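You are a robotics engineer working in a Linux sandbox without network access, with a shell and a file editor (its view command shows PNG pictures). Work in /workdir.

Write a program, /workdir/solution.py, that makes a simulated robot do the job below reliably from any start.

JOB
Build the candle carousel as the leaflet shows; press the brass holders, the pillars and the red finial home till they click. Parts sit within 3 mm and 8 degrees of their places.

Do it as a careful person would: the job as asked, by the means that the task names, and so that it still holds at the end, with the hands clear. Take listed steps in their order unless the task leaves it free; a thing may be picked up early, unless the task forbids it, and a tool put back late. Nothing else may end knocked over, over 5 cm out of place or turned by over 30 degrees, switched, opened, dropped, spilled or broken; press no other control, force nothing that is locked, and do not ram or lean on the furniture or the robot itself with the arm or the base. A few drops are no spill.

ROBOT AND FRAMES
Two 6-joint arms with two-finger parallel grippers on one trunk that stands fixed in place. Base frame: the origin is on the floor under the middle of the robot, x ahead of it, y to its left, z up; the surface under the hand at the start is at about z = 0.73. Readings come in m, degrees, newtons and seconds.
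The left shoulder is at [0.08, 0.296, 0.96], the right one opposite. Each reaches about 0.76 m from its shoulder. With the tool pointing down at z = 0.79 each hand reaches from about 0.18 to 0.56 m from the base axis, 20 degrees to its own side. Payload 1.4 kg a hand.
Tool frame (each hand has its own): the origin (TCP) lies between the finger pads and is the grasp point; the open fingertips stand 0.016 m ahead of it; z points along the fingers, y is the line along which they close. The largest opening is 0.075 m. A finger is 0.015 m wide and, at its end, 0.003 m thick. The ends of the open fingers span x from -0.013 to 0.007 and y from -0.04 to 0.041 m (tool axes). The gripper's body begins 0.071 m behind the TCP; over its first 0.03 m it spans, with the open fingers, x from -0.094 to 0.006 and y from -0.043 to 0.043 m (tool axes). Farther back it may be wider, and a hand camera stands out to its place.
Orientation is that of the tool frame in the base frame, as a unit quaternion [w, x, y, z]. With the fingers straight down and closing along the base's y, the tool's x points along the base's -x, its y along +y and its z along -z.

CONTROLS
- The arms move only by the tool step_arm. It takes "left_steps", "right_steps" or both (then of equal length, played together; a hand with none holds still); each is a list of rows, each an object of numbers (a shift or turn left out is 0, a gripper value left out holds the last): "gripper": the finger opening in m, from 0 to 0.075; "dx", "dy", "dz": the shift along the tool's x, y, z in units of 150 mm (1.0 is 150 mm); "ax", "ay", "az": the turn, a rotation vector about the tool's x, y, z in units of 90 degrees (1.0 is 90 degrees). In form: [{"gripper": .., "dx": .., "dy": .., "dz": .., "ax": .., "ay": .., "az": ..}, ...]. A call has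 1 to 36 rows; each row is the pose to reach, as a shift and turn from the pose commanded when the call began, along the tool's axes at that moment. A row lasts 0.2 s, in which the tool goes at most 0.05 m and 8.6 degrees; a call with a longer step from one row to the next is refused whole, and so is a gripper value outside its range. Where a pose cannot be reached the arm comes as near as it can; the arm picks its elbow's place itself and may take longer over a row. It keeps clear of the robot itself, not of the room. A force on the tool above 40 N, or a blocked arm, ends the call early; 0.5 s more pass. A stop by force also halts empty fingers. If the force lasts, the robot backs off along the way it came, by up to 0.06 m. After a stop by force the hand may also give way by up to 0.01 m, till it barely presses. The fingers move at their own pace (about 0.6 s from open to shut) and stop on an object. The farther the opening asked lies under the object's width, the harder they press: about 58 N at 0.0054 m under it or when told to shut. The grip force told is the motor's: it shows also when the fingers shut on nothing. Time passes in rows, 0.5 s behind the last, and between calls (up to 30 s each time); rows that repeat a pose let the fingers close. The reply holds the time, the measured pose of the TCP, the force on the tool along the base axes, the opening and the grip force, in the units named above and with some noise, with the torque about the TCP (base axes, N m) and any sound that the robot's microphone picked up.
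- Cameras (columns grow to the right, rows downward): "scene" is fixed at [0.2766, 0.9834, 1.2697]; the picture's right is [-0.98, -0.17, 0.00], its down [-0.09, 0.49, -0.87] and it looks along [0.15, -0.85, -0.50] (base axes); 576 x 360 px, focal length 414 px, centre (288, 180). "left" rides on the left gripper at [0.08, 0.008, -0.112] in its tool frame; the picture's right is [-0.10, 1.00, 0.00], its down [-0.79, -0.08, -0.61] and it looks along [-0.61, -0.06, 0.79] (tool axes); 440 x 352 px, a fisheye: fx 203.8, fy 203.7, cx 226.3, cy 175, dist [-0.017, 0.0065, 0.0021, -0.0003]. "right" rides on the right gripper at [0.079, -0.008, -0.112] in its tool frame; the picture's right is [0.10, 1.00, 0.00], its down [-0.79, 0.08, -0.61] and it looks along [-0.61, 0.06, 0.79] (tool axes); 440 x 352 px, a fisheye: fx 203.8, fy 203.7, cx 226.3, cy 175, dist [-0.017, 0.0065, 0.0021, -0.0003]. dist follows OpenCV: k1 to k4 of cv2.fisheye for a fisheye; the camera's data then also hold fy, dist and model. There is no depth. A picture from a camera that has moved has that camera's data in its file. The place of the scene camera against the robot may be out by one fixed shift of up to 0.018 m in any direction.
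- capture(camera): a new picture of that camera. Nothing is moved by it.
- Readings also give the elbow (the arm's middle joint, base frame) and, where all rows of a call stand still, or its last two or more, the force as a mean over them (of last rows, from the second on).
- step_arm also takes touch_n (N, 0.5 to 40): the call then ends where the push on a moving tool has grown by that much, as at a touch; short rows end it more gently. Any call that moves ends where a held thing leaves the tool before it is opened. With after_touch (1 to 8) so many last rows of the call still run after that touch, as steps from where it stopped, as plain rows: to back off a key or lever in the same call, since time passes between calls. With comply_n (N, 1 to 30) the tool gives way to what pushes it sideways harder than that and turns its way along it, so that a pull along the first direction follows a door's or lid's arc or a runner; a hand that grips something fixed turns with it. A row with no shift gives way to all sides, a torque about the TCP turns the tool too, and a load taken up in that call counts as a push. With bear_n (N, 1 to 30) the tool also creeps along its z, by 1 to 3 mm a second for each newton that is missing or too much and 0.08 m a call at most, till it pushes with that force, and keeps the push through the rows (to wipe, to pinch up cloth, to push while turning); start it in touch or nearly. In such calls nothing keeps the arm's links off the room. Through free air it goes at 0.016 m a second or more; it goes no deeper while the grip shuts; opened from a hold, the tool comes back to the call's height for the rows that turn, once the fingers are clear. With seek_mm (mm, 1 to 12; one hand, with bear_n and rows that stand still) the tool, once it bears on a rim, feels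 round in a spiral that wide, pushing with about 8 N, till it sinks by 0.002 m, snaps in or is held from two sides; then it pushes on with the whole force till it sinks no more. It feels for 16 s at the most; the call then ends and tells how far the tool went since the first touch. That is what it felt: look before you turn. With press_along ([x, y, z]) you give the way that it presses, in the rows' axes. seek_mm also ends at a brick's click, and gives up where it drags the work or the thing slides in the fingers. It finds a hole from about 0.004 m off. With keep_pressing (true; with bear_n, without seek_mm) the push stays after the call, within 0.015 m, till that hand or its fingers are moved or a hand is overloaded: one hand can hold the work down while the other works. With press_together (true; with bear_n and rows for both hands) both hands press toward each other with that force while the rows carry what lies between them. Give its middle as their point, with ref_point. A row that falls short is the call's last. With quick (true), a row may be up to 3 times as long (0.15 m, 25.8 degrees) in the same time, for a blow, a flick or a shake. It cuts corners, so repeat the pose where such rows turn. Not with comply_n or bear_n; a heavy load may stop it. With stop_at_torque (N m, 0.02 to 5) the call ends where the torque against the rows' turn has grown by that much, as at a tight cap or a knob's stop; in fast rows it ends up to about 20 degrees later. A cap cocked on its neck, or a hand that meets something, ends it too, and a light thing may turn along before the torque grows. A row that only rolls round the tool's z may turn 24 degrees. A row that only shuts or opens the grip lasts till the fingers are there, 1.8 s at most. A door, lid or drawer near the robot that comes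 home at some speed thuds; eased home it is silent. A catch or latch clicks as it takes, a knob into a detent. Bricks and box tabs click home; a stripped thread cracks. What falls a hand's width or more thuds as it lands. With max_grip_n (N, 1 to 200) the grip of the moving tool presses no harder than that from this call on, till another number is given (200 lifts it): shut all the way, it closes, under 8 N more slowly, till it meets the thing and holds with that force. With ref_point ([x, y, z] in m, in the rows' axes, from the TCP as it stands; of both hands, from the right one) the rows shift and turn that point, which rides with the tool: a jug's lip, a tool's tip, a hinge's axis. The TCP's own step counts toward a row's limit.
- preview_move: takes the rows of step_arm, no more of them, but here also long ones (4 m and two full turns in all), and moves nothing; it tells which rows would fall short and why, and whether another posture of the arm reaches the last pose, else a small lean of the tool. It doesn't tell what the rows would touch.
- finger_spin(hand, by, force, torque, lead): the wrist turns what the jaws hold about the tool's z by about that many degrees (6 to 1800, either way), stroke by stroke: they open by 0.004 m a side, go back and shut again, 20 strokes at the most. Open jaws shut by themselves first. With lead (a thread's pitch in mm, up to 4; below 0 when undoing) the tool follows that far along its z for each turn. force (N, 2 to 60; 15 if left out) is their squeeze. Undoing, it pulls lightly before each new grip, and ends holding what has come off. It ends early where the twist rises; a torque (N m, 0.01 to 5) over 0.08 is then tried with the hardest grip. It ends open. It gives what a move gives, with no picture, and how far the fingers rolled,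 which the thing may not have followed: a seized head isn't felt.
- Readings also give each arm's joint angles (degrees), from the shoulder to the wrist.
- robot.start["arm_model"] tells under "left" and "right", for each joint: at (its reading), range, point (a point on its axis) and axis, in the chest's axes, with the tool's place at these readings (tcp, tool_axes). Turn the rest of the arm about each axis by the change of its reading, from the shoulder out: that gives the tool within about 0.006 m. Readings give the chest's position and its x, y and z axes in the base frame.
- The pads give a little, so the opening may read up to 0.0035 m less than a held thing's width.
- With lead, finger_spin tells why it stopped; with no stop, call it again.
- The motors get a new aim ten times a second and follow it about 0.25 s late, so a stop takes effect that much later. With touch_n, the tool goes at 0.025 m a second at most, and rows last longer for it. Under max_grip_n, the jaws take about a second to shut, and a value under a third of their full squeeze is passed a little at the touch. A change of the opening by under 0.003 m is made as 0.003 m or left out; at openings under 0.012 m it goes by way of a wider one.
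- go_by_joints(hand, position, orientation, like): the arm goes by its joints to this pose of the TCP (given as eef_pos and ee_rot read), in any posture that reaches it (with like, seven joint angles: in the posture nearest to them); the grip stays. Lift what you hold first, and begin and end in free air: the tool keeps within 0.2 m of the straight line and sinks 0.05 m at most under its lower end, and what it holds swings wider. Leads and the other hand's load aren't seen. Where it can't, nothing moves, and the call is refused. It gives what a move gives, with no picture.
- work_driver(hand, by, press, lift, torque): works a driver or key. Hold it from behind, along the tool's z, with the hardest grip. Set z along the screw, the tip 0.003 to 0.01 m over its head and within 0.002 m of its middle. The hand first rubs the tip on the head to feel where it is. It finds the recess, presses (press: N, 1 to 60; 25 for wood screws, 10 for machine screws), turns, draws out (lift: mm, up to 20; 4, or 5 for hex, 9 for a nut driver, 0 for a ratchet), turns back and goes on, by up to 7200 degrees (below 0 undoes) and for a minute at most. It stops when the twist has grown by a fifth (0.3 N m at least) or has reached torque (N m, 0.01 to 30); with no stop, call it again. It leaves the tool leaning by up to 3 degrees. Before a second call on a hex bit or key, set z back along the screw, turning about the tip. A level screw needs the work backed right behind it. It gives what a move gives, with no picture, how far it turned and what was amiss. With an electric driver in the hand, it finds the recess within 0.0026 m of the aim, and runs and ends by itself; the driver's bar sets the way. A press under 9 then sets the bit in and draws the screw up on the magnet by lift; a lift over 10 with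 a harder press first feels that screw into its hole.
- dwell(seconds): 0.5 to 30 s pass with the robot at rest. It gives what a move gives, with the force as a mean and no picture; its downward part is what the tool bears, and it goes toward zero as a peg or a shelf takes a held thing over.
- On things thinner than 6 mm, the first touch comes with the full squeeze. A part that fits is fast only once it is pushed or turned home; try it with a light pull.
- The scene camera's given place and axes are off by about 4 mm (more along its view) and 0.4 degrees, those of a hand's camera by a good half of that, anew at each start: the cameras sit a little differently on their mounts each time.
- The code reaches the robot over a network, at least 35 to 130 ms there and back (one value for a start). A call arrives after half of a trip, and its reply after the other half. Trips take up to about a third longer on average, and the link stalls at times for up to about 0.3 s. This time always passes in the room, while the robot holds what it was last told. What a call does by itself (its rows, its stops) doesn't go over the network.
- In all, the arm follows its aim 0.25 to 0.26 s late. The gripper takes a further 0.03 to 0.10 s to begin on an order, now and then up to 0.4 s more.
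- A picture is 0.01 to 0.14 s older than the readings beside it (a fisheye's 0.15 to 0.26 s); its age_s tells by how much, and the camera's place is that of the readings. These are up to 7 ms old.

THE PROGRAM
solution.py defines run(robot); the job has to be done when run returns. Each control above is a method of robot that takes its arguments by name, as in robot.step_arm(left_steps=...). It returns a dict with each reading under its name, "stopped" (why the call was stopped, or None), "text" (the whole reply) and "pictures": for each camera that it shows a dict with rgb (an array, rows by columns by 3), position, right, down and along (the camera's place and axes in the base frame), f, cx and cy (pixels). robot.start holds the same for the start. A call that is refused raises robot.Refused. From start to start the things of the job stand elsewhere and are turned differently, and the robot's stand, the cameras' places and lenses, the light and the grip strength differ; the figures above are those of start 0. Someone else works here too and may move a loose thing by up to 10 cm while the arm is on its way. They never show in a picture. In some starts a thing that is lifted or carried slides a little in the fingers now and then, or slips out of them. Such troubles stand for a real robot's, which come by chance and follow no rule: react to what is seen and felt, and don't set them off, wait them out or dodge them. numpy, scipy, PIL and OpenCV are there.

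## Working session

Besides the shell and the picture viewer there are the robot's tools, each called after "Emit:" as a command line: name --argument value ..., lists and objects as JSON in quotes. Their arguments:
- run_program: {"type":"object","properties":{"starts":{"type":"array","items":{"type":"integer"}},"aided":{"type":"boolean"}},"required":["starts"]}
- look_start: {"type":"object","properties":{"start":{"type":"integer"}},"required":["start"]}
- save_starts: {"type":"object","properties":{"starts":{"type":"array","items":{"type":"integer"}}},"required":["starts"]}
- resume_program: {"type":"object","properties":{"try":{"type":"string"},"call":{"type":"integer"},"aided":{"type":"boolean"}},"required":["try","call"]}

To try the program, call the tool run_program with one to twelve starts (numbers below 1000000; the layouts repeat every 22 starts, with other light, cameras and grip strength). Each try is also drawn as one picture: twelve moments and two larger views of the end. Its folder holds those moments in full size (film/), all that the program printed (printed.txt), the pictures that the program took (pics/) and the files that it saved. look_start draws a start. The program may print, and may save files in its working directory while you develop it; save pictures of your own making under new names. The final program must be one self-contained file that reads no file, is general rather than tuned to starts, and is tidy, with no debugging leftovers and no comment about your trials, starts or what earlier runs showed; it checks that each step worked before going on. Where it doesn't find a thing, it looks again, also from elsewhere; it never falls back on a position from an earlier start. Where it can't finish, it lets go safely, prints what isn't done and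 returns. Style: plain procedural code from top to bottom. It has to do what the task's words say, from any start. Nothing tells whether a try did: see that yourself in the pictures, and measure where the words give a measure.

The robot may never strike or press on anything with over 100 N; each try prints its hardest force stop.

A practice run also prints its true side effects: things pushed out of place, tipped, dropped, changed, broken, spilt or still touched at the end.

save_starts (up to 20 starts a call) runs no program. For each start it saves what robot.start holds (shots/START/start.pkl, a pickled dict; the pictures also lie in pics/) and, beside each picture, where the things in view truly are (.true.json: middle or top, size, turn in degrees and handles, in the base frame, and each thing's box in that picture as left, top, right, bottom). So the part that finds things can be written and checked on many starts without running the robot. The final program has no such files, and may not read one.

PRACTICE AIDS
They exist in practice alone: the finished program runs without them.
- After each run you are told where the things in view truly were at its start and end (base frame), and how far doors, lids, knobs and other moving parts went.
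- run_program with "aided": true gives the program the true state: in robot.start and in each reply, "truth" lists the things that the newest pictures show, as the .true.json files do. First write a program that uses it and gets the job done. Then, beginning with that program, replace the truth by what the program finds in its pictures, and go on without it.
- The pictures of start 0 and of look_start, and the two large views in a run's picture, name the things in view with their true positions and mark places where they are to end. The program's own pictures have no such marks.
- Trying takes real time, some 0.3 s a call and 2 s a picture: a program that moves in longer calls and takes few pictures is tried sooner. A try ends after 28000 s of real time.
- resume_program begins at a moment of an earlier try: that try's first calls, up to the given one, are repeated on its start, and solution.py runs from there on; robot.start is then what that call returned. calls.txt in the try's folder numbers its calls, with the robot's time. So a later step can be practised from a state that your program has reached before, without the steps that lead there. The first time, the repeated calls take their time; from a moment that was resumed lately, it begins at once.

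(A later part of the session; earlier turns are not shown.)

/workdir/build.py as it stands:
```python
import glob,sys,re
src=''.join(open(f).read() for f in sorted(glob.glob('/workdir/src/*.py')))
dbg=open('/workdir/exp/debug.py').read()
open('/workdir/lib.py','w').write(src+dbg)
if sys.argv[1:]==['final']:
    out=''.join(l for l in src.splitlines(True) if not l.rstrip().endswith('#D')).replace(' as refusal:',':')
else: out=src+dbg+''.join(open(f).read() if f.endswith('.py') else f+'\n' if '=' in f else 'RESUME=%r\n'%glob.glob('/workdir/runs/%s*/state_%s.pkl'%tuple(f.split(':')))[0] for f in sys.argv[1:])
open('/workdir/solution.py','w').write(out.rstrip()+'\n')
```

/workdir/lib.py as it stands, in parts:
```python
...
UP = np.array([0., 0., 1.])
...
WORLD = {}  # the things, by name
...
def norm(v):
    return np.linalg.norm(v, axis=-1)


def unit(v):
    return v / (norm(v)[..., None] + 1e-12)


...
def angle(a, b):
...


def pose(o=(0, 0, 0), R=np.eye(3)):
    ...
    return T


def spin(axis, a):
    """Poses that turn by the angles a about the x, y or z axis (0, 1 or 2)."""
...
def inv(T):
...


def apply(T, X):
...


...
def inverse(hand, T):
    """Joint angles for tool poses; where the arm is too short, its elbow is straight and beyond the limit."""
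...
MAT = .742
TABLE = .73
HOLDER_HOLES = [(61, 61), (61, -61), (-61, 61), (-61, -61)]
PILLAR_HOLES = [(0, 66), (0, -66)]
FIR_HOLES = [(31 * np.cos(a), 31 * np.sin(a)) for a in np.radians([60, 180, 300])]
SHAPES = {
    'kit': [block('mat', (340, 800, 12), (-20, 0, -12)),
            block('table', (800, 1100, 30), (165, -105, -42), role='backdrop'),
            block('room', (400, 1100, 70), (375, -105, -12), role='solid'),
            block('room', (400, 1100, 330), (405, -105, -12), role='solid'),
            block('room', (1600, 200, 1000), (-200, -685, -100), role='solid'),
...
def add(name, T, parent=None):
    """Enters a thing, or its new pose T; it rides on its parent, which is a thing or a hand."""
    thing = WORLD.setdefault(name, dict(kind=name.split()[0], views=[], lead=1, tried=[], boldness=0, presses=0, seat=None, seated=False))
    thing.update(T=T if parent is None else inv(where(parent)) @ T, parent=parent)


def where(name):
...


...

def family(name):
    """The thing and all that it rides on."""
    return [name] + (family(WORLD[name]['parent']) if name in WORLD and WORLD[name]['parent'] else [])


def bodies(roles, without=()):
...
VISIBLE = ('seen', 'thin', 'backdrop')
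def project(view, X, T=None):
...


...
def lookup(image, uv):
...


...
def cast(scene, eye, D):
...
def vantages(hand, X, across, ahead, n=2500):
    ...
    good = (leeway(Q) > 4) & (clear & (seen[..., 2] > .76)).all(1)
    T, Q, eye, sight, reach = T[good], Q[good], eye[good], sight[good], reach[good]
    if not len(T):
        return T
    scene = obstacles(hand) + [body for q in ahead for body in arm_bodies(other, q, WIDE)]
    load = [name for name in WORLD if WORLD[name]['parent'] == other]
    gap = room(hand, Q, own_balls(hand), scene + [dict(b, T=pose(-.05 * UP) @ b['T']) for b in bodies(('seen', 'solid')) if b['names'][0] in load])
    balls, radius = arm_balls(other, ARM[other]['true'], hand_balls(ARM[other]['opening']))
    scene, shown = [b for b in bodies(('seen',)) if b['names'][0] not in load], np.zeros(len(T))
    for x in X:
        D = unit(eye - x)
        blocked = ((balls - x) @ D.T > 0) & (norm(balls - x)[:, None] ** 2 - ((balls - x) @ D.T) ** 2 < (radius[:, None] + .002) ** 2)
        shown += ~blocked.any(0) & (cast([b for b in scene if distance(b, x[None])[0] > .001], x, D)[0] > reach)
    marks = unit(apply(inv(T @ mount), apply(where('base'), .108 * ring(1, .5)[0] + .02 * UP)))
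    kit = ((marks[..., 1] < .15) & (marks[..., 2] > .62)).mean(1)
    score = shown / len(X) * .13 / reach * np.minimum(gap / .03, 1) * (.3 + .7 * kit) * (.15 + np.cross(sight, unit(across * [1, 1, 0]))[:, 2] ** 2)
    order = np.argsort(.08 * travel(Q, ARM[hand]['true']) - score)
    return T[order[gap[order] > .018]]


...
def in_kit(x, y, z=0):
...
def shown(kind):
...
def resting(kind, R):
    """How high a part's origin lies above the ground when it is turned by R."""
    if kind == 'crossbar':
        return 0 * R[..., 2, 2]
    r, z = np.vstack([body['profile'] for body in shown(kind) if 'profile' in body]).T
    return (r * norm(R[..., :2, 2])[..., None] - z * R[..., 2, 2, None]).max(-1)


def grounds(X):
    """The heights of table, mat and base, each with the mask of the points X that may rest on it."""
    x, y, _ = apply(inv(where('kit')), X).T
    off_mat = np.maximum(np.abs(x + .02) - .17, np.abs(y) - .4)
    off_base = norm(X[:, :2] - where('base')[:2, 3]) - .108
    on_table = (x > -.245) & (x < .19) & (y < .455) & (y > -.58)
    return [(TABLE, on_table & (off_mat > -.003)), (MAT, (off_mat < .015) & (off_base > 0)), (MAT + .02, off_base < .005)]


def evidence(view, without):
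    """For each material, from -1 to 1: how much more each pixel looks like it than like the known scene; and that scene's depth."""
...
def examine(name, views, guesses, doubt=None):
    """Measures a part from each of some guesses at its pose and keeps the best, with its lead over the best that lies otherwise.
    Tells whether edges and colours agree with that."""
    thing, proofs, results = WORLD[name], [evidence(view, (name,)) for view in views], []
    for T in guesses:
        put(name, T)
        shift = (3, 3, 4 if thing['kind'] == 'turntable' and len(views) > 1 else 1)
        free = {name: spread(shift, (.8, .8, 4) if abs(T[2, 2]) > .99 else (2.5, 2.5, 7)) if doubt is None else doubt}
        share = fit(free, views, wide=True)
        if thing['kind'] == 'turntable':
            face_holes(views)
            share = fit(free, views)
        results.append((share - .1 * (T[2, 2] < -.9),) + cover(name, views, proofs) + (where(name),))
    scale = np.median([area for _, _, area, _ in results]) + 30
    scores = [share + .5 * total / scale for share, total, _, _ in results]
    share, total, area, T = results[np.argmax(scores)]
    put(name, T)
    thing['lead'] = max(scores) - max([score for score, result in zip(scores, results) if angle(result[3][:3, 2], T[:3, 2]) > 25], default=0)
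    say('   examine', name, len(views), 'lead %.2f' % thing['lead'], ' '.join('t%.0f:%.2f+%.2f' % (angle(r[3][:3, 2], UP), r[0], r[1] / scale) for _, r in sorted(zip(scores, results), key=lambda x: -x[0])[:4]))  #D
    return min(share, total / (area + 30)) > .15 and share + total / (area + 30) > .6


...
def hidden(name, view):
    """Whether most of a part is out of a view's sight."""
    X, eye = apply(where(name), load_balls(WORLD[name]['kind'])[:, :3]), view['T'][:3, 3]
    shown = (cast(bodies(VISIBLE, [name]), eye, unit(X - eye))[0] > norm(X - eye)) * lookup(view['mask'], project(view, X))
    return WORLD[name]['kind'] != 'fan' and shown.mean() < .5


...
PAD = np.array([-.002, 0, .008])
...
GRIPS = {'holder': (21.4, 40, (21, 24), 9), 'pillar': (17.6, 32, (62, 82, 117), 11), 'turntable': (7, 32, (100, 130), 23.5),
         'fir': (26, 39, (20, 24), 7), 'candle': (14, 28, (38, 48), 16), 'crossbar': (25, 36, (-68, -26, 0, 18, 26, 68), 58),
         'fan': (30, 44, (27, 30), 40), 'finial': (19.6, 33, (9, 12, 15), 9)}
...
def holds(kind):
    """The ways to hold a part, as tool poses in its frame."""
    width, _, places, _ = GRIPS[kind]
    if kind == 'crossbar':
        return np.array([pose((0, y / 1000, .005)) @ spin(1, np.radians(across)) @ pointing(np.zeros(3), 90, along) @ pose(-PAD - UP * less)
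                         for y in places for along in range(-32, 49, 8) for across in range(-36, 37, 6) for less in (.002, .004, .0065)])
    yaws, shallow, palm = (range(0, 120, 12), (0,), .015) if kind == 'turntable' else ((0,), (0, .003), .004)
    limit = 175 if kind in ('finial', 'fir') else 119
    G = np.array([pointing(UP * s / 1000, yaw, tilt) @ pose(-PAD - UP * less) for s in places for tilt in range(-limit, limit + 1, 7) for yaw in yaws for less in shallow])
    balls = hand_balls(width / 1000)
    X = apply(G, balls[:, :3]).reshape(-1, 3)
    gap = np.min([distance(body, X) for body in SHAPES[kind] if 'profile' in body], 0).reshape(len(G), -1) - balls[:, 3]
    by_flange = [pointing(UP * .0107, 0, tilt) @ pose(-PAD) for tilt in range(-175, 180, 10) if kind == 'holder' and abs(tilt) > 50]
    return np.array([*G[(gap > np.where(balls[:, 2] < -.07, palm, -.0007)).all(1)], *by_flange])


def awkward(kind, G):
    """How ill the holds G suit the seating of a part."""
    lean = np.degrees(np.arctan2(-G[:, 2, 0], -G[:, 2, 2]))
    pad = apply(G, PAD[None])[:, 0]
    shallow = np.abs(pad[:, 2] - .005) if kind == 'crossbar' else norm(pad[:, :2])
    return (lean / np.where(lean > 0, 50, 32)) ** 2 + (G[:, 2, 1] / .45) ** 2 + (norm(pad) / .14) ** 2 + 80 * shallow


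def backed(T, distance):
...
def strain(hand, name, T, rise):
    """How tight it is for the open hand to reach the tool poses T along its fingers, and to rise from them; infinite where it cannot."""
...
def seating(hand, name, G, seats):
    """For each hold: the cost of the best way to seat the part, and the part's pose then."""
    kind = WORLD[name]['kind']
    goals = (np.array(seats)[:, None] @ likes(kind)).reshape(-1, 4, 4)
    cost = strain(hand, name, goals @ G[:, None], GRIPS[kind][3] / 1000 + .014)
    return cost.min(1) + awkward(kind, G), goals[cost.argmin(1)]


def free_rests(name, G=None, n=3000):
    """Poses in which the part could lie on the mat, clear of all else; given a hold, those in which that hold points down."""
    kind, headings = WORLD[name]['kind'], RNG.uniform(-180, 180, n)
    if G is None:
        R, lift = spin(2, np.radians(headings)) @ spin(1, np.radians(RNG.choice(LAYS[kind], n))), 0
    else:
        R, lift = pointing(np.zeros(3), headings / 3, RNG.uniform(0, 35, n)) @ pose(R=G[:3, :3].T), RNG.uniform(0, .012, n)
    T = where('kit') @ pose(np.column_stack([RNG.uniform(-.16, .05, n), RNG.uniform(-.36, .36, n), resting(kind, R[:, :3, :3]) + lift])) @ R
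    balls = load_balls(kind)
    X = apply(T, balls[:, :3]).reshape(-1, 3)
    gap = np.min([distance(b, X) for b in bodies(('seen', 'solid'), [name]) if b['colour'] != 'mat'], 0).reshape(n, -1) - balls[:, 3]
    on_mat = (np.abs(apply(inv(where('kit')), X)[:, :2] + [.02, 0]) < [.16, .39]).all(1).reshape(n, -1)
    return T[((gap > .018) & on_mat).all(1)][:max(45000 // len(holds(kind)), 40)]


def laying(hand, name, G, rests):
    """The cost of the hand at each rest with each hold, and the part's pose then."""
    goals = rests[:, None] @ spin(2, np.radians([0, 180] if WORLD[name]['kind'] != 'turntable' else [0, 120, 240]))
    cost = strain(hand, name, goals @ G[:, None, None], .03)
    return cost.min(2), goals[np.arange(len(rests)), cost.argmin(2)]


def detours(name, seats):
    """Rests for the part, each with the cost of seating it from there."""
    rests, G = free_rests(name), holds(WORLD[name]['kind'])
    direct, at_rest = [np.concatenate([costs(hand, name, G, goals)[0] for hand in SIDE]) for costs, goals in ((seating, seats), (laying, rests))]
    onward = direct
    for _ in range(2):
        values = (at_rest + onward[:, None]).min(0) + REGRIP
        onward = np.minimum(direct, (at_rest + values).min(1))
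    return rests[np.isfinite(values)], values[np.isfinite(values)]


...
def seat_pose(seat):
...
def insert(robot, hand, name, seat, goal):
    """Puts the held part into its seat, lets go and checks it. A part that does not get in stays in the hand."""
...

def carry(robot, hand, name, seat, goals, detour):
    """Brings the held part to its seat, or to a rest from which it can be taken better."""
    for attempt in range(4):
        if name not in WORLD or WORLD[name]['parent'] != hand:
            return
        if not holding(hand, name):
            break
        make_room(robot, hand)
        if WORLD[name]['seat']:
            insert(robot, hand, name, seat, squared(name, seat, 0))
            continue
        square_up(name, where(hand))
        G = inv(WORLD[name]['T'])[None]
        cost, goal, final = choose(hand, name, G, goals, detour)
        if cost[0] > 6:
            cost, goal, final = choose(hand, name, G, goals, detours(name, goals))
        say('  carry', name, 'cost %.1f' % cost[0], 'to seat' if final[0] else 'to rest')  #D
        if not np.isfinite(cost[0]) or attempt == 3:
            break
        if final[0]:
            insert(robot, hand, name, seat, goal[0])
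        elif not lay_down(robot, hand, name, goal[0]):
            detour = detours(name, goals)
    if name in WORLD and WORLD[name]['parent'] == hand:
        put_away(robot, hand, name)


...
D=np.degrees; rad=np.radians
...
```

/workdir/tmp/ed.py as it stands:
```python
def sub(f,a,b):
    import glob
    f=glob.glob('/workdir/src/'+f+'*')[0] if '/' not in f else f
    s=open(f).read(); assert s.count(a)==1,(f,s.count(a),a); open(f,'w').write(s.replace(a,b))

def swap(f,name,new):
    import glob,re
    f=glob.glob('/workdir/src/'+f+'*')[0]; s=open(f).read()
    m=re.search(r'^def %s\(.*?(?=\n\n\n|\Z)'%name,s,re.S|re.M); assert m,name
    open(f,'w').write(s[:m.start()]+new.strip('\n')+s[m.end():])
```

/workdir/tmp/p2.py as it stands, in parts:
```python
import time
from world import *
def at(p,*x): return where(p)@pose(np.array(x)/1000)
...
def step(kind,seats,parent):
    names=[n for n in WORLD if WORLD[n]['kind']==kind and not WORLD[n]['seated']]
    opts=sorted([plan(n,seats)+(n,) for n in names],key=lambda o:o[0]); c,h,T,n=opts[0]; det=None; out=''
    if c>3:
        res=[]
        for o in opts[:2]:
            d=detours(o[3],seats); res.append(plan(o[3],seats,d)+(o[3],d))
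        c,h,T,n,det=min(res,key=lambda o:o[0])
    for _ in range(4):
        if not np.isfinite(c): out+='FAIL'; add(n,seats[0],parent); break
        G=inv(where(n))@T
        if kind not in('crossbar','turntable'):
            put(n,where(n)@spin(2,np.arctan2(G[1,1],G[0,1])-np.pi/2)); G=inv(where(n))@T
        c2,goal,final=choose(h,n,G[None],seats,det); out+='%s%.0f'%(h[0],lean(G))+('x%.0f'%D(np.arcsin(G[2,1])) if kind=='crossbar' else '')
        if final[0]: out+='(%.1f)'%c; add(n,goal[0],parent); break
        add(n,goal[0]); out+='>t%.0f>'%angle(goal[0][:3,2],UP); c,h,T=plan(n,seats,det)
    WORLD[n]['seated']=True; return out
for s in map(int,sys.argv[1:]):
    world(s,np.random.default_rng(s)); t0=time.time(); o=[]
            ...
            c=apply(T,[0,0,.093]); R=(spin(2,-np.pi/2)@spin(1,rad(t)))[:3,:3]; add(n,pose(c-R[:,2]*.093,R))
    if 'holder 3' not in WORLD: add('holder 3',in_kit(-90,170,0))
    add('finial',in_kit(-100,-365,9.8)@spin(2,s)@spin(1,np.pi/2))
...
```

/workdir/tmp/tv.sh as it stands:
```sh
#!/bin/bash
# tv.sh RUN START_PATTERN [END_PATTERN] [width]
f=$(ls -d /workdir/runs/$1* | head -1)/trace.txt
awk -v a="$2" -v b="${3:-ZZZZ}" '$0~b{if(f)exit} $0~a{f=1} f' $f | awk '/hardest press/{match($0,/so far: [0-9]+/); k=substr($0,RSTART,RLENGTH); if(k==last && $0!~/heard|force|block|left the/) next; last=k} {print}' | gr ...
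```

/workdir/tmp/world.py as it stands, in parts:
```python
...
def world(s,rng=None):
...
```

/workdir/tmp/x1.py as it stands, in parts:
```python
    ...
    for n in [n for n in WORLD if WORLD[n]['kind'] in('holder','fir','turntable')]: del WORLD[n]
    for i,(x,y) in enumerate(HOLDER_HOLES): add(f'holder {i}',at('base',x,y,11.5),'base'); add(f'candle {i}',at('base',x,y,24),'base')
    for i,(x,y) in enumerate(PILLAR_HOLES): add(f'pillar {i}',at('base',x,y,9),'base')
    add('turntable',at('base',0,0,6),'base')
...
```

```bash
cd /workdir && for s in 44 48 52 56 64; do echo "== $s"; tmp/tv.sh 029_start$s CROSSBAR FAN 130 | grep -v "aimed\|plan\| at " | head -34; done
```

```text
== 44
1594/217 CROSSBAR crossbar [ 0 0 135] cost 2.0
1605/217 !! right None ['hardest press of base, trunk or arm so far: 32 N'] F [-0.5 1.1 -1.5]
1615/218 examine crossbar 1 lead 1.19 t0:0.78+0.82
1630/220 carry crossbar cost 1.6 to seat
1644/222 measure 0.52 off [ 2.1 0.6 80.2] tilt [-2. 0.3] F [ 3. -0. 0.] TT [-3. 1.]
1648/224 measure 0.59 off [-11.7 1.1 62. ] tilt [0.5 0.1] F [2. 1. 0.] TT [-2.9 0.9]
1657/224 pushed 2 N reads [-12. 4.9 45.9] F [-1. -0. 0.]
1658/226 measure 0.62 off [-11.5 5.6 47. ] tilt [ 2.2 -1.1] F [ 0. 0. -2.] TT [-3.3 1. ]
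1664/228 measure 0.72 off [-10. 2.6 22.7] tilt [ 0.3 -0.1] F [ 1. -0. 1.] TT [-3.3 1. ]
1677/228 pushed 4 N reads [-8.9 2.4 12.1] F [-4. 0. 7.]
1679/230 measure 0.72 off [-8.4 1.9 15.1] tilt [1.1 0.2] F [-0. -0. -1.] TT [-3.3 1. ]
1683/232 measure 0.75 off [ 0.1 1.4 13. ] tilt [0.5 0.1] F [-3. 1. -1.] TT [-0.5 0.8]
1691/232 pushed 4 N reads [-1.4 1.4 0.1] F [ 0. -1. 2.]
1692/234 measure 0.70 off [-1. 1. 1.1] tilt [1.6 0.3] F [ 0. -1. -1.] TT [-0.4 0.1]
1699/236 SEATED? crossbar click False share 0.78 off [-1.1 0.8 1.1] tilt [0.1 0.2]
== 48
1728/217 CROSSBAR crossbar [ 0 0 135] cost 1.1
1744/218 examine crossbar 1 lead 0.98 t0:0.72+0.52
1758/220 carry crossbar cost 0.8 to seat
1773/222 measure 0.74 off [-9.8 4.6 58.5] tilt [0. 1.] F [4. 4. 1.] TT [-0.4 -0.2]
1777/224 measure 0.71 off [ 3. -4. 55.] tilt [0.6 0.5] F [2. 4. 0.] TT [ 0.1 -0.5]
1783/226 measure 0.70 off [ 8.3 2.4 17.2] tilt [ 3.8 -0.1] F [3. 4. 2.] TT [2.7 1.5]
1792/226 pushed 4 N reads [ 5.1 3. 12.5] F [-3. -2. 4.]
1793/228 measure 0.71 off [ 5.2 3.3 17.2] tilt [ 4.2 -0.5] F [-0. -1. -2.] TT [2.7 1.8]
1799/228 pushed 8 N reads [4.1 1.6 9.2] F [-1. -2. 10.]
1800/230 measure 0.71 off [ 5.4 3.6 16.7] tilt [ 4.8 -1.8] F [ 1. 1. -1.] TT [2.8 1.9]
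1805/232 measure 0.64 off [ 5.8 4.1 16.3] tilt [3.8 0.6] F [3. 4. 0.] TT [2.8 1.7]
1814/232 pushed 4 N reads [ 5. 2.6 11.5] F [-3. -3. 4.]
1815/234 measure 0.65 off [ 6.5 4.6 16.3] tilt [4.8 0.4] F [ 0. 0. -0.] TT [3. 1.7]
1821/234 pushed 8 N reads [5.5 2.9 7.5] F [ 1. 0. 12.]
1822/236 measure 0.62 off [ 6.3 4.6 15.9] tilt [ 5.7 -1.8] F [1. 2. 1.] TT [3. 1.4]
1829/238 measure 0.63 off [ 5.5 0.4 17.5] tilt [-6.7 -1.1] F [2. 3. 1.] TT [2.7 0.4]
1838/238 pushed 4 N reads [-1. -0.8 -1.4] F [-2. -0. 4.]
1839/240 measure 0.64 off [ 0.2 -0.5 2.2] tilt [-6.2 -0.3] F [ 0. 1. -2.] TT [ 0.1 -0.1]
1844/240 pushed 3 N reads [-0.4 -0.9 -1. ] F [-1. -2. 5.]
1845/242 measure 0.61 off [ 0.2 -0.7 2.2] tilt [-6.7 -0.3] F [ 0. 0. -0.] TT [-0. -0.2]
1850/242 pushed 5 N reads [-0.8 -1.6 -2.4] F [-1. 0. 8.]
1851/244 measure 0.62 off [ 0.3 -0.8 2.2] tilt [-6.6 -0.2] F [-0. -0. -1.] TT [-0. -0.2]
1858/246 SEATED? crossbar click False share 0.67 off [-0.1 -0.3 0.8] tilt [-0.5 -0. ]
== 52
1418/186 CROSSBAR crossbar [ 0 0 135] cost 2.6
1431/187 examine crossbar 1 lead 0.93 t0:0.66+0.54
1446/189 carry crossbar cost 2.2 to seat
1457/191 measure 0.66 off [-6.3 3.4 66.6] tilt [0.2 0.7] F [6. 3. 1.] TT [-0.2 0.2]
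1461/193 measure 0.77 off [ 0.3 -2.7 62.5] tilt [1. 0.] F [2. 2. 1.] TT [0. 0.]
1471/193 pushed 2 N reads [-3.8 -3.6 41.4] F [-1. 0. 0.]
1472/195 measure 0.74 off [-3.4 -3.8 42.7] tilt [3.4 1.3] F [-1. -1. -1.] TT [-0.4 -0.3]
1479/197 measure 0.70 off [-1.4 -1.4 17.8] tilt [ 3.3 -0.4] F [1. 3. 1.] TT [-0.4 -0.4]
1493/197 pushed 4 N reads [-4. -3.3 8.8] F [-3. -1. 6.]
1494/199 measure 0.73 off [-4.2 -1.8 13.9] tilt [ 5.7 -0.5] F [1. 2. 0.] TT [-1.1 -0.9]
1500/201 measure 0.56 off [ 0.9 -0.9 13.3] tilt [-2.9 -0.3] F [ 0. 1. -0.] TT [ 0.1 -0.4]
1512/201 pushed 4 N reads [-1.3 -0.7 -3.5] F [0. 0. 5.]
1513/203 measure 0.57 off [-0.4 -0. 1. ] tilt [-2.3 -0.3] F [ 1. 1. -1.] TT [-0.1 -0.1]
1520/205 SEATED? crossbar click False share 0.62 off [-0. -0. 0.5] tilt [-0. -0.2]
== 56
1648/226 CROSSBAR crossbar [ 0 0 135] cost 2.3
1664/227 examine crossbar 1 lead 0.84 t0:0.60+0.47
1677/229 examine crossbar 1 lead 1.14 t16:0.74+0.28 t16:0.66+0.30 t22:0.57+0.16 t1:0.39+0.16
1677/229 carry crossbar cost 2.6 to seat
1687/231 measure 0.40 off [-8.5 0.3 80.4] tilt [ 1.4 -15.4] F [5. 3. 0.] TT [-2.9 1. ]
1698/233 measure 0.60 off [-7.2 -1. 65. ] tilt [2.3 0.3] F [-4. -3. -1.] TT [-2.8 0.9]
1711/233 pushed 2 N reads [-6.8 4.4 55.9] F [-1. -1. 3.]
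1712/235 measure 0.59 off [-6.5 4.2 57.1] tilt [ 3.2 -0.9] F [3. 2. 1.] TT [-2.1 1.9]
1717/237 measure 0.61 off [-5.2 5.2 57. ] tilt [ 1.2 -0. ] F [4. 2. 1.] TT [-1.7 2.5]
1730/237 pushed 2 N reads [-4.2 7.6 53.6] F [1. 0. 4.]
1731/239 measure 0.62 off [-3.3 7.5 56.9] tilt [ 1. -0.7] F [2. 1. 1.] TT [-1.4 3.1]
1735/241 measure 0.57 off [-4.9 7.7 56. ] tilt [1.2 0.6] F [-1. -3. -1.] TT [-1.5 2.9]
1749/241 pushed 2 N reads [-9.2 3.5 40.9] F [-1. 0. 2.]
1750/243 measure 0.61 off [-8.6 2.8 43. ] tilt [1.1 1.8] F [ 2. 1. -0.] TT [-1.8 1.5]
1756/245 measure 0.61 off [-4. 4. 17.4] tilt [-2. 0.1] F [3. 0. 1.] TT [-2.1 2.1]
1767/245 pushed 4 N reads [-5. 3.6 10.7] F [-2. -1. 7.]
1768/247 measure 0.62 off [-5.8 3.9 17.4] tilt [-2.6 -2.1] F [-1. -1. -2.] TT [-2.6 2.5]
1774/247 pushed 8 N reads [-6.1 1.3 10.4] F [-3. -1. 11.]
1775/249 measure 0.60 off [-6.2 3.6 17.2] tilt [-2.9 -2.1] F [ 2. 1. -0.] TT [-2.7 2.5]
1782/251 measure 0.65 off [-3.8 2.9 24.6] tilt [ 0.1 -0.2] F [-4. -2. -1.] TT [-2.5 2.3]
1796/251 pushed 4 N reads [-5.7 4.1 12.2] F [-2. 0. 8.]
1797/253 measure 0.60 off [-5.9 5.6 15.1] tilt [ 0.5 -0.2] F [2. 2. 0.] TT [-2.5 2.5]
1801/255 measure 0.61 off [-0.1 0.6 15.1] tilt [-0. -0.2] F [ 2. 2. -0.] TT [-0.7 1. ]
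1812/255 pushed 4 N reads [-0.6 -2.6 -3. ] F [-0. 0. 5.]
1813/257 measure 0.61 off [-0.8 -1.3 1. ] tilt [0.3 0.1] F [2. 2. 0.] TT [-0.4 0.1]
1820/259 SEATED? crossbar click False share 0.55 off [-0.7 -0.5 0.8] tilt [-0.5 -0.1]
== 64
1769/280 CROSSBAR crossbar [ 0 0 135] cost 1.7
1784/281 examine crossbar 1 lead 1.00 t0:0.73+0.55
1800/283 carry crossbar cost 1.1 to seat
1811/285 measure 0.69 off [-4.6 -0. 70. ] tilt [2.6 0.6] F [-3. -2. -2.] TT [2.7 0.1]
1816/287 measure 0.45 off [ 8.1 1.5 54.3] tilt [-6.4 -0.8] F [-0. -0. -0.] TT [3. 0.4]
1824/289 measure 0.66 off [-1.9 1.3 17.1] tilt [-6. 0.3] F [-6. -3. -0.] TT [0.3 0.6]
1837/289 pushed 4 N reads [ 4.3 -0.8 1.3] F [2. 2. 7.]
1838/291 measure 0.68 off [ 0.5 -0.9 5.5] tilt [-7.7 -2.4] F [2. 0. 0.] TT [-0.1 0. ]
1844/291 pushed 3 N reads [ 1.2 -0.8 3.2] F [-2. -1. 5.]
1845/293 measure 0.68 off [ 0.6 -1. 5.3] tilt [-8.2 -2.4] F [-1. -1. -1.] TT [-0.3 -0.1]
1850/293 pushed 5 N reads [ 0.7 -2.1 1.2] F [ 0. -0. 11.]
1851/295 measure 0.66 off [ 0.5 -1. 5.3] tilt [-8.6 -2.5] F [4. 3. 3.] TT [-0.4 0. ]
1856/295 pushed 7 N reads [ 0.7 -1.8 1.3] F [-3. -3. 10.]
1857/297 measure 0.68 off [ 0.4 -0.9 5.2] tilt [-8.4 -2.5] F [-2. -3. -4.] TT [-0.6 -0. ]
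1864/299 SEATED? crossbar click False share 0.66 off [ 0.2 -0.3 1.2] tilt [-0.3 -0.2]
```

```bash
cd /workdir/tmp && python t3.py 029_start49 029_start53 029_start54 029_start56 029_start48 029_start52 029_start64 2>&1 | awk '/^029/{n=0} {n++; if(n<=7) print}' | cut -c1-150
```

```text
029_start49
029_start53
237 r lean 53/0 at [  1. -70.   5.] open 23.6 q [ 12.  63.  56.  50. -38. -79.] goal leeway 43 q3 73 z -116 rpy [ -4.5 -14.2   0.9]
238 r lean 38/2 at [  1. -72.   2.] open 23.6 q [ 38.  43.  64.  37. -40. -41.] goal leeway 13 q3 43 z 75 rpy [-0.8 13.3 -0.5]
029_start54
208 r lean 17/-16 at [ -1. -24.   7.] open 24.8 q [  7.  62.  52.  47. -15. -85.] goal leeway 24 q3 54 z -88 rpy [-1.3 -0.1 -1.9]
209 r lean 17/-17 at [ -1. -24.   7.] open 24.8 q [ 37.  53.  34.  72.  -5. -59.] goal leeway 25 q3 55 z 64 rpy [ 1.5 -1.1  0.4]
211 r lean 17/-17 at [ -1. -25.   7.] open 24.8 q [ 37.  49.  45.  64.  -5. -57.] goal leeway 25 q3 55 z 50 rpy [ 1.4 -0.5 -0. ]
213 r lean 17/-19 at [ -1. -25.   8.] open 24.8 q [ 37.  47.  56.  54.  -5. -57.] goal leeway 30 q3 60 z 18 rpy [2.6 0.4 0. ]
215 r lean 16/-19 at [ -1. -25.   8.] open 24.8 q [ 37.  47.  57.  53.  -5. -57.] goal leeway 29 q3 59 z 17 rpy [ 1.5  0.7 -0.2]
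217 r lean 14/-17 at [ -1. -25.   7.] open 24.6 q [ 37.  47.  56.  53.  -4. -57.] goal leeway 22 q3 52 z 18 rpy [0.2 2.3 0.3]
029_start56
228 r lean 57/-17 at [ -1. -74.  11.] open 25.1 q [  8.  64.  55.  38. -37. -80.] goal leeway 46 q3 76 z -121 rpy [ -0.1 -16.   -5.1]
229 r lean 40/-17 at [ -1. -76.   9.] open 25.1 q [ 33.  42.  69.  22. -38. -49.] goal leeway 27 q3 57 z 80 rpy [ 1.  15.7  4.2]
231 r lean 40/-19 at [ -1. -75.   9.] open 25.1 q [ 37.  48.  49.  45. -22. -51.] goal leeway 30 q3 60 z 65 rpy [ 2.3 -0.3 -0.5]
233 r lean 40/-20 at [ -1. -74.   9.] open 25.1 q [ 37.  49.  51.  42. -23. -51.] goal leeway 32 q3 62 z 57 rpy [3.2 1.  0.4]
235 r lean 40/-21 at [ -1. -73.   8.] open 25.1 q [ 38.  47.  54.  39. -20. -52.] goal leeway 34 q3 64 z 57 rpy [ 1.2  0.  -0.1]
237 r lean 40/-21 at [ -1. -73.   8.] open 25.1 q [ 38.  47.  55.  37. -21. -52.] goal leeway 34 q3 64 z 57 rpy [1.  0.7 0.2]
029_start48
219 r lean 33/-0 at [ -0. -68.   5.] open 23.4 q [  9.  51.  74.  48. -32. -75.] goal leeway 32 q3 62 z -92 rpy [ 1.1 -0.2 -0.4]
220 r lean 33/1 at [ -0. -68.   4.] open 23.4 q [ 43.  46.  49.  62. -22. -40.] goal leeway 30 q3 60 z 59 rpy [ 0.1 -1.   1.1]
222 r lean 33/1 at [ -0. -68.   4.] open 23.4 q [ 41.  46.  50.  61. -23. -40.] goal leeway 31 q3 61 z 55 rpy [ 0.5 -0.5 -0.3]
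224 r lean 33/-3 at [  0. -69.   5.] open 23.4 q [ 41.  47.  58.  51. -23. -40.] goal leeway 36 q3 66 z 17 rpy [ 3.8  0.1 -0.2]
226 r lean 33/-3 at [  0. -69.   5.] open 23.4 q [ 41.  47.  58.  52. -24. -40.] goal leeway 36 q3 66 z 17 rpy [4.2 0.5 0.1]
228 r lean 31/-3 at [  0. -69.   5.] open 23.4 q [ 41.  47.  58.  51. -24. -40.] goal leeway 35 q3 65 z 17 rpy [4.9 1.8 0.2]
029_start52
188 r lean 16/-30 at [ -3. -71.  11.] open 24.8 q [  3.  61.  59.  30. -14. -86.] goal leeway 33 q3 63 z -92 rpy [ 0.6  0.2 -1. ]
189 r lean 16/-29 at [ -3. -71.  11.] open 24.8 q [ 33.  47.  50.  51.   1. -62.] goal leeway 32 q3 62 z 67 rpy [ 0.4 -0.7  1.8]
191 r lean 16/-30 at [ -3. -71.  11.] open 24.8 q [ 32.  46.  52.  49.   2. -61.] goal leeway 34 q3 64 z 62 rpy [ 1.1 -0.1 -0.5]
193 r lean 17/-30 at [ -3. -71.  10.] open 24.8 q [ 32.  48.  52.  50.   1. -61.] goal leeway 34 q3 64 z 43 rpy [ 3.4 -1.3 -0.5]
195 r lean 16/-33 at [ -3. -71.  11.] open 24.8 q [ 32.  45.  65.  37.   1. -61.] goal leeway 39 q3 69 z 18 rpy [ 3.3  0.2 -0.3]
197 r lean 15/-35 at [ -4. -72.  11.] open 24.8 q [ 32.  45.  64.  38.   1. -61.] goal leeway 41 q3 71 z 15 rpy [5.7 0.4 0.7]
029_start64
282 r lean 23/-14 at [ -0. -72.   4.] open 24.7 q [  6.  58.  62.  42. -23. -87.] goal leeway 26 q3 56 z -87 rpy [-3.4  1.8 11.4]
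283 r lean 23/-16 at [ -0. -72.   4.] open 24.7 q [ 40.  50.  40.  65.  -6. -45.] goal leeway 30 q3 60 z 71 rpy [ 2.6 -0.6  0.1]
285 r lean 21/-9 at [ -0. -72.   7.] open 23.1 q [ 39.  50.  44.  60.  -5. -46.] goal leeway 11 q3 41 z 55 rpy [-6.4  0.8  0.1]
287 r lean 21/-3 at [ -0. -72.   8.] open 23.1 q [ 38.  60.  30.  70.  -9. -46.] goal leeway -16 q3 14 z 21 rpy [-5.7 -0.4  0.6]
289 r lean 17/-1 at [ -0. -72.   8.] open 23.1 q [ 39.  60.  34.  67.  -8. -45.] goal leeway -16 q3 14 z 6 rpy [-7.6  2.2  0.4]
291 r lean 17/0 at [ -0. -72.   8.] open 23.1 q [ 39.  60.  35.  67.  -8. -45.] goal leeway -16 q3 14 z 6 rpy [-8.2  2.3  0.4]
```

```bash
cd /workdir && cat > tmp/e1.py <<'EOF'
import sys; sys.path.insert(0,'/workdir/tmp')
from ed import *
# ---- seek
sub('72', """    if kind == 'crossbar':
        return 0 * R[..., 2, 2]
""", """    if kind == 'crossbar':
        return np.abs(R[..., 2, :]) @ SHAPES[kind][0]['size'] / 2 - R[..., 2, :] @ SHAPES[kind][0]['middle']
""")
swap('72','grounds','''
def grounds(X):
    """The heights of table, mat, base and turntable, each with the mask of the points X that may rest on it."""
    x, y, _ = apply(inv(where('kit')), X).T
    off_mat = np.maximum(np.abs(x + .02) - .17, np.abs(y) - .4)
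    off_base = norm(X[:, :2] - where('base')[:2, 3]) - .108
    on_table = (x > -.245) & (x < .19) & (y < .455) & (y > -.58)
    return [(TABLE, on_table & (off_mat > -.003)), (MAT, (off_mat < .015) & (off_base > 0)), (MAT + .02, off_base < .005),
            (MAT + .04, (off_base < -.058) & seated('turntable'))]
''')
sub('20', '''def family(name):''', '''def seated(name):
    return name in WORLD and WORLD[name]['seated']


def family(name):''')
sub('20', "boldness=0, presses=0, seat=None", "boldness=0, presses=0, share=1, roll=0, seat=None")
sub('72', "results.append((share - .1 * (T[2, 2] < -.9),) +", "results.append((share - .1 * (T[2, 2] < -.9) + .03 * (doubt is not None and not results),) +")
sub('72', """    shown = (cast(bodies(VISIBLE, [name]), eye, unit(X - eye))[0] > norm(X - eye)) * lookup(view['mask'], project(view, X))
    return WORLD[name]['kind'] != 'fan' and shown.mean() < .5""", """    in_sight = (cast(bodies(VISIBLE, [name]), eye, unit(X - eye))[0] > norm(X - eye)) * lookup(view['mask'], project(view, X))
    return WORLD[name]['kind'] != 'fan' and in_sight.mean() < .5""")
# ---- watch
sub('60', "scene, shown = [b for b", "scene, in_sight = [b for b")
sub('60', "        shown += ~blocked", "        in_sight += ~blocked")
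sub('60', """    score = shown / len(X) * .13 / reach * np.minimum(gap / .03, 1) * (.3 + .7 * kit) * (.15 + np.cross(sight, unit(across * [1, 1, 0]))[:, 2] ** 2)
""", """    score = in_sight / len(X) * .13 / reach * np.minimum(gap / .03, 1) * (.3 + .7 * kit) * (.15 + np.cross(sight, unit(across * [1, 1, 0]))[:, 2] ** 2)
    score *= np.clip(.6 - sight[:, 2] + (target[2] > MAT + .1), 0, 1)
""")
# ---- plan
sub('80', """                         for y in places for along in range(-32, 49, 8) for across in range(-36, 37, 6) for less in (.002, .004, .0065)])""",
"""                         for y in places for along in range(-32, 49, 8) for across in (0, 12, -12, 18, -18, 22, -22, 25, -25, 28, -28, 31, -31)
                         for less in (.002, .004, .0065)[:2 if across else 3]])""")
swap('80','awkward','''
def awkward(kind, G):
    """How ill the holds G suit the seating of a part. The crossbar may tip over between pads that do not lie flat on its sides."""
    lean = np.degrees(np.arctan2(-G[:, 2, 0], -G[:, 2, 2]))
    pad = apply(G, PAD[None])[:, 0]
    loose = 80 * np.abs(pad[:, 2] - .005) + (pad[:, 1] / .08) ** 2 + 3 * (np.abs(G[:, 2, 1]) > .1) if kind == 'crossbar' else 80 * norm(pad[:, :2])
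    return (lean / np.where(lean > 0, 50, 32)) ** 2 + (G[:, 2, 1] / .45) ** 2 + (norm(pad) / .14) ** 2 + loose
''')
sub('80', """    cost = strain(hand, name, goals @ G[:, None], GRIPS[kind][3] / 1000 + .014)
""", """    cost = 2 * strain(hand, name, goals @ G[:, None], GRIPS[kind][3] / 1000 + .014) + .4 * angle(goals[:, :3, 2], goals[0, :3, 2])
""")
sub('80', """    return T[((gap > .018) & on_mat).all(1)][:max(45000 // len(holds(kind)), 40)]""",
"""    gap = np.minimum(gap.min(1), .018) * on_mat.all(1)
    order = np.argsort(-gap, kind='stable')[:max(45000 // len(holds(kind)), 40)]
    return T[order[gap[order] > .008]]""")
sub('90', """def carry(""", '''def seat_goals(kind, seat):
    """The poses in which a part may be put into its seat. The turntable may be turned; the crossbar may be rolled, to be within reach."""
    axis, degrees = {'turntable': (2, (-15, 0, 15, 30)), 'crossbar': (1, (0, -3, -6, -9))}.get(kind, (2, (0,)))
    return seat_pose(seat) @ spin(axis, np.radians(degrees))


def carry(''')
EOF
python tmp/e1.py && python build.py && cat > tmp/p3.py <<'EOF'
import time
from world import *
exec(open('p2.py').read().split('for s in map')[0].split('from world import *')[1].replace("('x%.0f'%D(np.arcsin(G[2,1]))","('x%.0f@%.0f/%.1f'%(D(np.arcsin(G[2,1])),apply(G,PAD)[1]*1000,apply(G,PAD)[2]*1000)").replace("out+='(%.1f)'%c;","out+='(%.1f) roll %.0f q3 %.0f'%(c,angle(goal[0][:3,2],UP),D(inverse(h,goal[0]@G)[2]));"))
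for s in map(int,sys.argv[1:]):
    world(s,np.random.default_rng(s)); t0=time.time()
    if 'holder 3' not in WORLD: add('holder 3',in_kit(-90,170,0))
    add('finial',in_kit(-100,-365,9.8)@spin(2,s)@spin(1,np.pi/2))
    for i,(x,y) in enumerate(HOLDER_HOLES): add(f'holder {i}',at('base',x,y,11.5),'base'); add(f'candle {i}',at('base',x,y,24),'base')
    for i,(x,y) in enumerate(PILLAR_HOLES): add(f'pillar {i}',at('base',x,y,9),'base')
    add('turntable',at('base',0,0,6),'base')
    for i in range(3): add(f'fir {i}',at('turntable',*FIR_HOLES[i],27),'turntable')
    print(s,where('kit')[:2,3]*1000,len(free_rests('crossbar')),step('crossbar',seat_goals('crossbar',('base',(0,0,135))),'base'),'%.0fs'%(time.time()-t0),flush=True)
EOF
cd tmp && (OMP_NUM_THREADS=1 python p3.py 0 1 2 3 4 5 6 7 8 9 10 > o1.txt 2>&1 & OMP_NUM_THREADS=1 python p3.py 11 12 13 14 15 16 17 18 19 20 21 > o2.txt 2>&1; wait); cat o1.txt o2.txt
```

```text
0 [475. 170.] 40 r48x-12@-3/7.6(5.2) roll 0 q3 60 12s
1 [525.  70.] 40 r32x-18@-27/6.6(5.4) roll 0 q3 65 10s
2 [525.  70.] 40 r32x-18@-27/6.6(5.4) roll 0 q3 65 13s
3 [575. 120.] 40 r32x-28@-70/8.0(9.0) roll 0 q3 60 9s
4 [425. 170.] 40 r48x0@-1/6.3(1.4) roll 0 q3 63 1s
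5 [575.  20.] 40 r8x-31@-69/8.4(7.0) roll 0 q3 66 6s
6 [475.  70.] 40 r24x-12@-27/6.8(4.5) roll 0 q3 64 11s
7 [425.  70.] 40 r32x0@-1/6.7(0.9) roll 0 q3 67 1s
8 [575.  70.] 40 r16x-31@-69/8.3(7.6) roll 0 q3 61 6s
9 [475. 170.] 40 r48x-12@-3/7.6(5.2) roll 0 q3 60 14s
10 [525.  20.] 40 r24x-18@-28/8.5(5.3) roll 0 q3 68 9s
11 [425. 170.] 40 r48x0@-1/6.3(1.4) roll 0 q3 63 1s
12 [525. 170.] 40 r40x-18@-71/7.9(6.7) roll 0 q3 59 11s
13 [525.  70.] 40 r32x-18@-27/6.6(5.4) roll 0 q3 65 9s
14 [525.  20.] 40 r24x-18@-28/8.5(5.3) roll 0 q3 68 9s
15 [525. 120.] 40 r24x-18@-70/8.5>t0>l-32x0@-23/10.5(3.1) roll 0 q3 67 11s
16 [475. 170.] 40 r48x-12@-3/7.6(5.2) roll 0 q3 60 14s
17 [525. 120.] 40 r32x-18@-70/8.2(6.1) roll 0 q3 63 9s
18 [525. 120.] 40 r32x-18@-70/8.2(6.1) roll 0 q3 63 13s
19 [575.  20.] 40 r8x-31@-69/8.4(7.0) roll 0 q3 66 10s
20 [525.  70.] 40 r32x-18@-27/6.6(5.4) roll 0 q3 65 13s
21 [475.  70.] 40 r24x-12@-27/6.8(4.5) roll 0 q3 64 17s
```

```bash
cd /workdir && cat > tmp/e2.py <<'EOF'
import sys; sys.path.insert(0,'/workdir/tmp')
from ed import *
swap('80','awkward','''
def awkward(kind, G):
    """How ill the holds G suit the seating of a part. The crossbar may tip over between pads that do not lie flat on its sides."""
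    lean, roll = np.degrees(np.arctan2(-G[:, 2, 0], -G[:, 2, 2])), np.abs(G[:, 2, 1])
    pad = apply(G, PAD[None])[:, 0]
    loose = 80 * np.abs(pad[:, 2] - .005) + (pad[:, 1] / .08) ** 2 + 2.5 * (roll > .1) + 4 * (roll > .45) if kind == 'crossbar' else 80 * norm(pad[:, :2])
    return (lean / np.where(lean > 0, 50, 32)) ** 2 + (roll / .45) ** 2 + (norm(pad) / .14) ** 2 + loose
''')
swap('80','laying','''
def laying(hand, name, G, rests):
    """The cost of the hand at each rest with each hold, and the part's pose then. The crossbar may be set on its edge, to fall flat."""
    kind = WORLD[name]['kind']
    goals = rests[:, None] @ spin(2, np.radians([0, 120, 240] if kind == 'turntable' else [0, 180]))
    if kind == 'crossbar':
        goals = np.hstack([goals @ pose(UP * .012 * abs(np.sin(a))) @ spin(1, a) for a in np.radians([0, 14, -14, 28, -28])])
    cost = strain(hand, name, goals @ G[:, None, None], .03) + .02 * angle(goals[..., :3, 2], goals[:, :1, :3, 2]) * (kind == 'crossbar')
    return cost.min(2), goals[np.arange(len(rests)), cost.argmin(2)]
''')
sub('80', """    rests, G = free_rests(name), holds(WORLD[name]['kind'])
""", """    rests, G = free_rests(name), holds(WORLD[name]['kind'])
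    G = G[np.abs(G[:, 2, 1]) < .1]
""")
EOF
python tmp/e2.py && python build.py && cd tmp && (OMP_NUM_THREADS=1 python p3.py 0 1 3 4 5 6  > o1.txt 2>&1 & OMP_NUM_THREADS=1 python p3.py 8 10 12 15 17 19 > o2.txt 2>&1; wait); cat o1.txt o2.txt
```

```text
0 [475. 170.] 40 r48x-12@-3/7.6(4.7) roll 0 q3 60 11s
1 [525.  70.] 40 r32x-18@-27/6.6(4.9) roll 0 q3 65 10s
3 [575. 120.] 40 r8x-31@-69/8.4>t28>l8x25@-25/8.6(4.6) roll 0 q3 65 20s
4 [425. 170.] 40 r48x0@-1/6.3(1.4) roll 0 q3 63 1s
5 [575.  20.] 40 r16x-25@-69/8.5(9.7) roll 0 q3 63 6s
6 [475.  70.] 40 r24x-12@-27/6.8(4.0) roll 0 q3 64 11s
8 [575.  70.] 40 r0x-31@-68/8.4>t28>l-16x-25@19/8.5(4.8) roll 0 q3 81 17s
10 [525.  20.] 40 r24x-18@-28/8.5(4.8) roll 0 q3 68 11s
12 [525. 170.] 40 r40x-18@-71/7.9(6.2) roll 0 q3 59 10s
15 [525. 120.] 40 r32x-18@-70/8.2(5.6) roll 0 q3 63 9s
17 [525. 120.] 40 r32x-18@-70/8.2(5.6) roll 0 q3 63 7s
19 [575.  20.] 40 r16x-25@-69/8.5(9.7) roll 0 q3 63 8s
```

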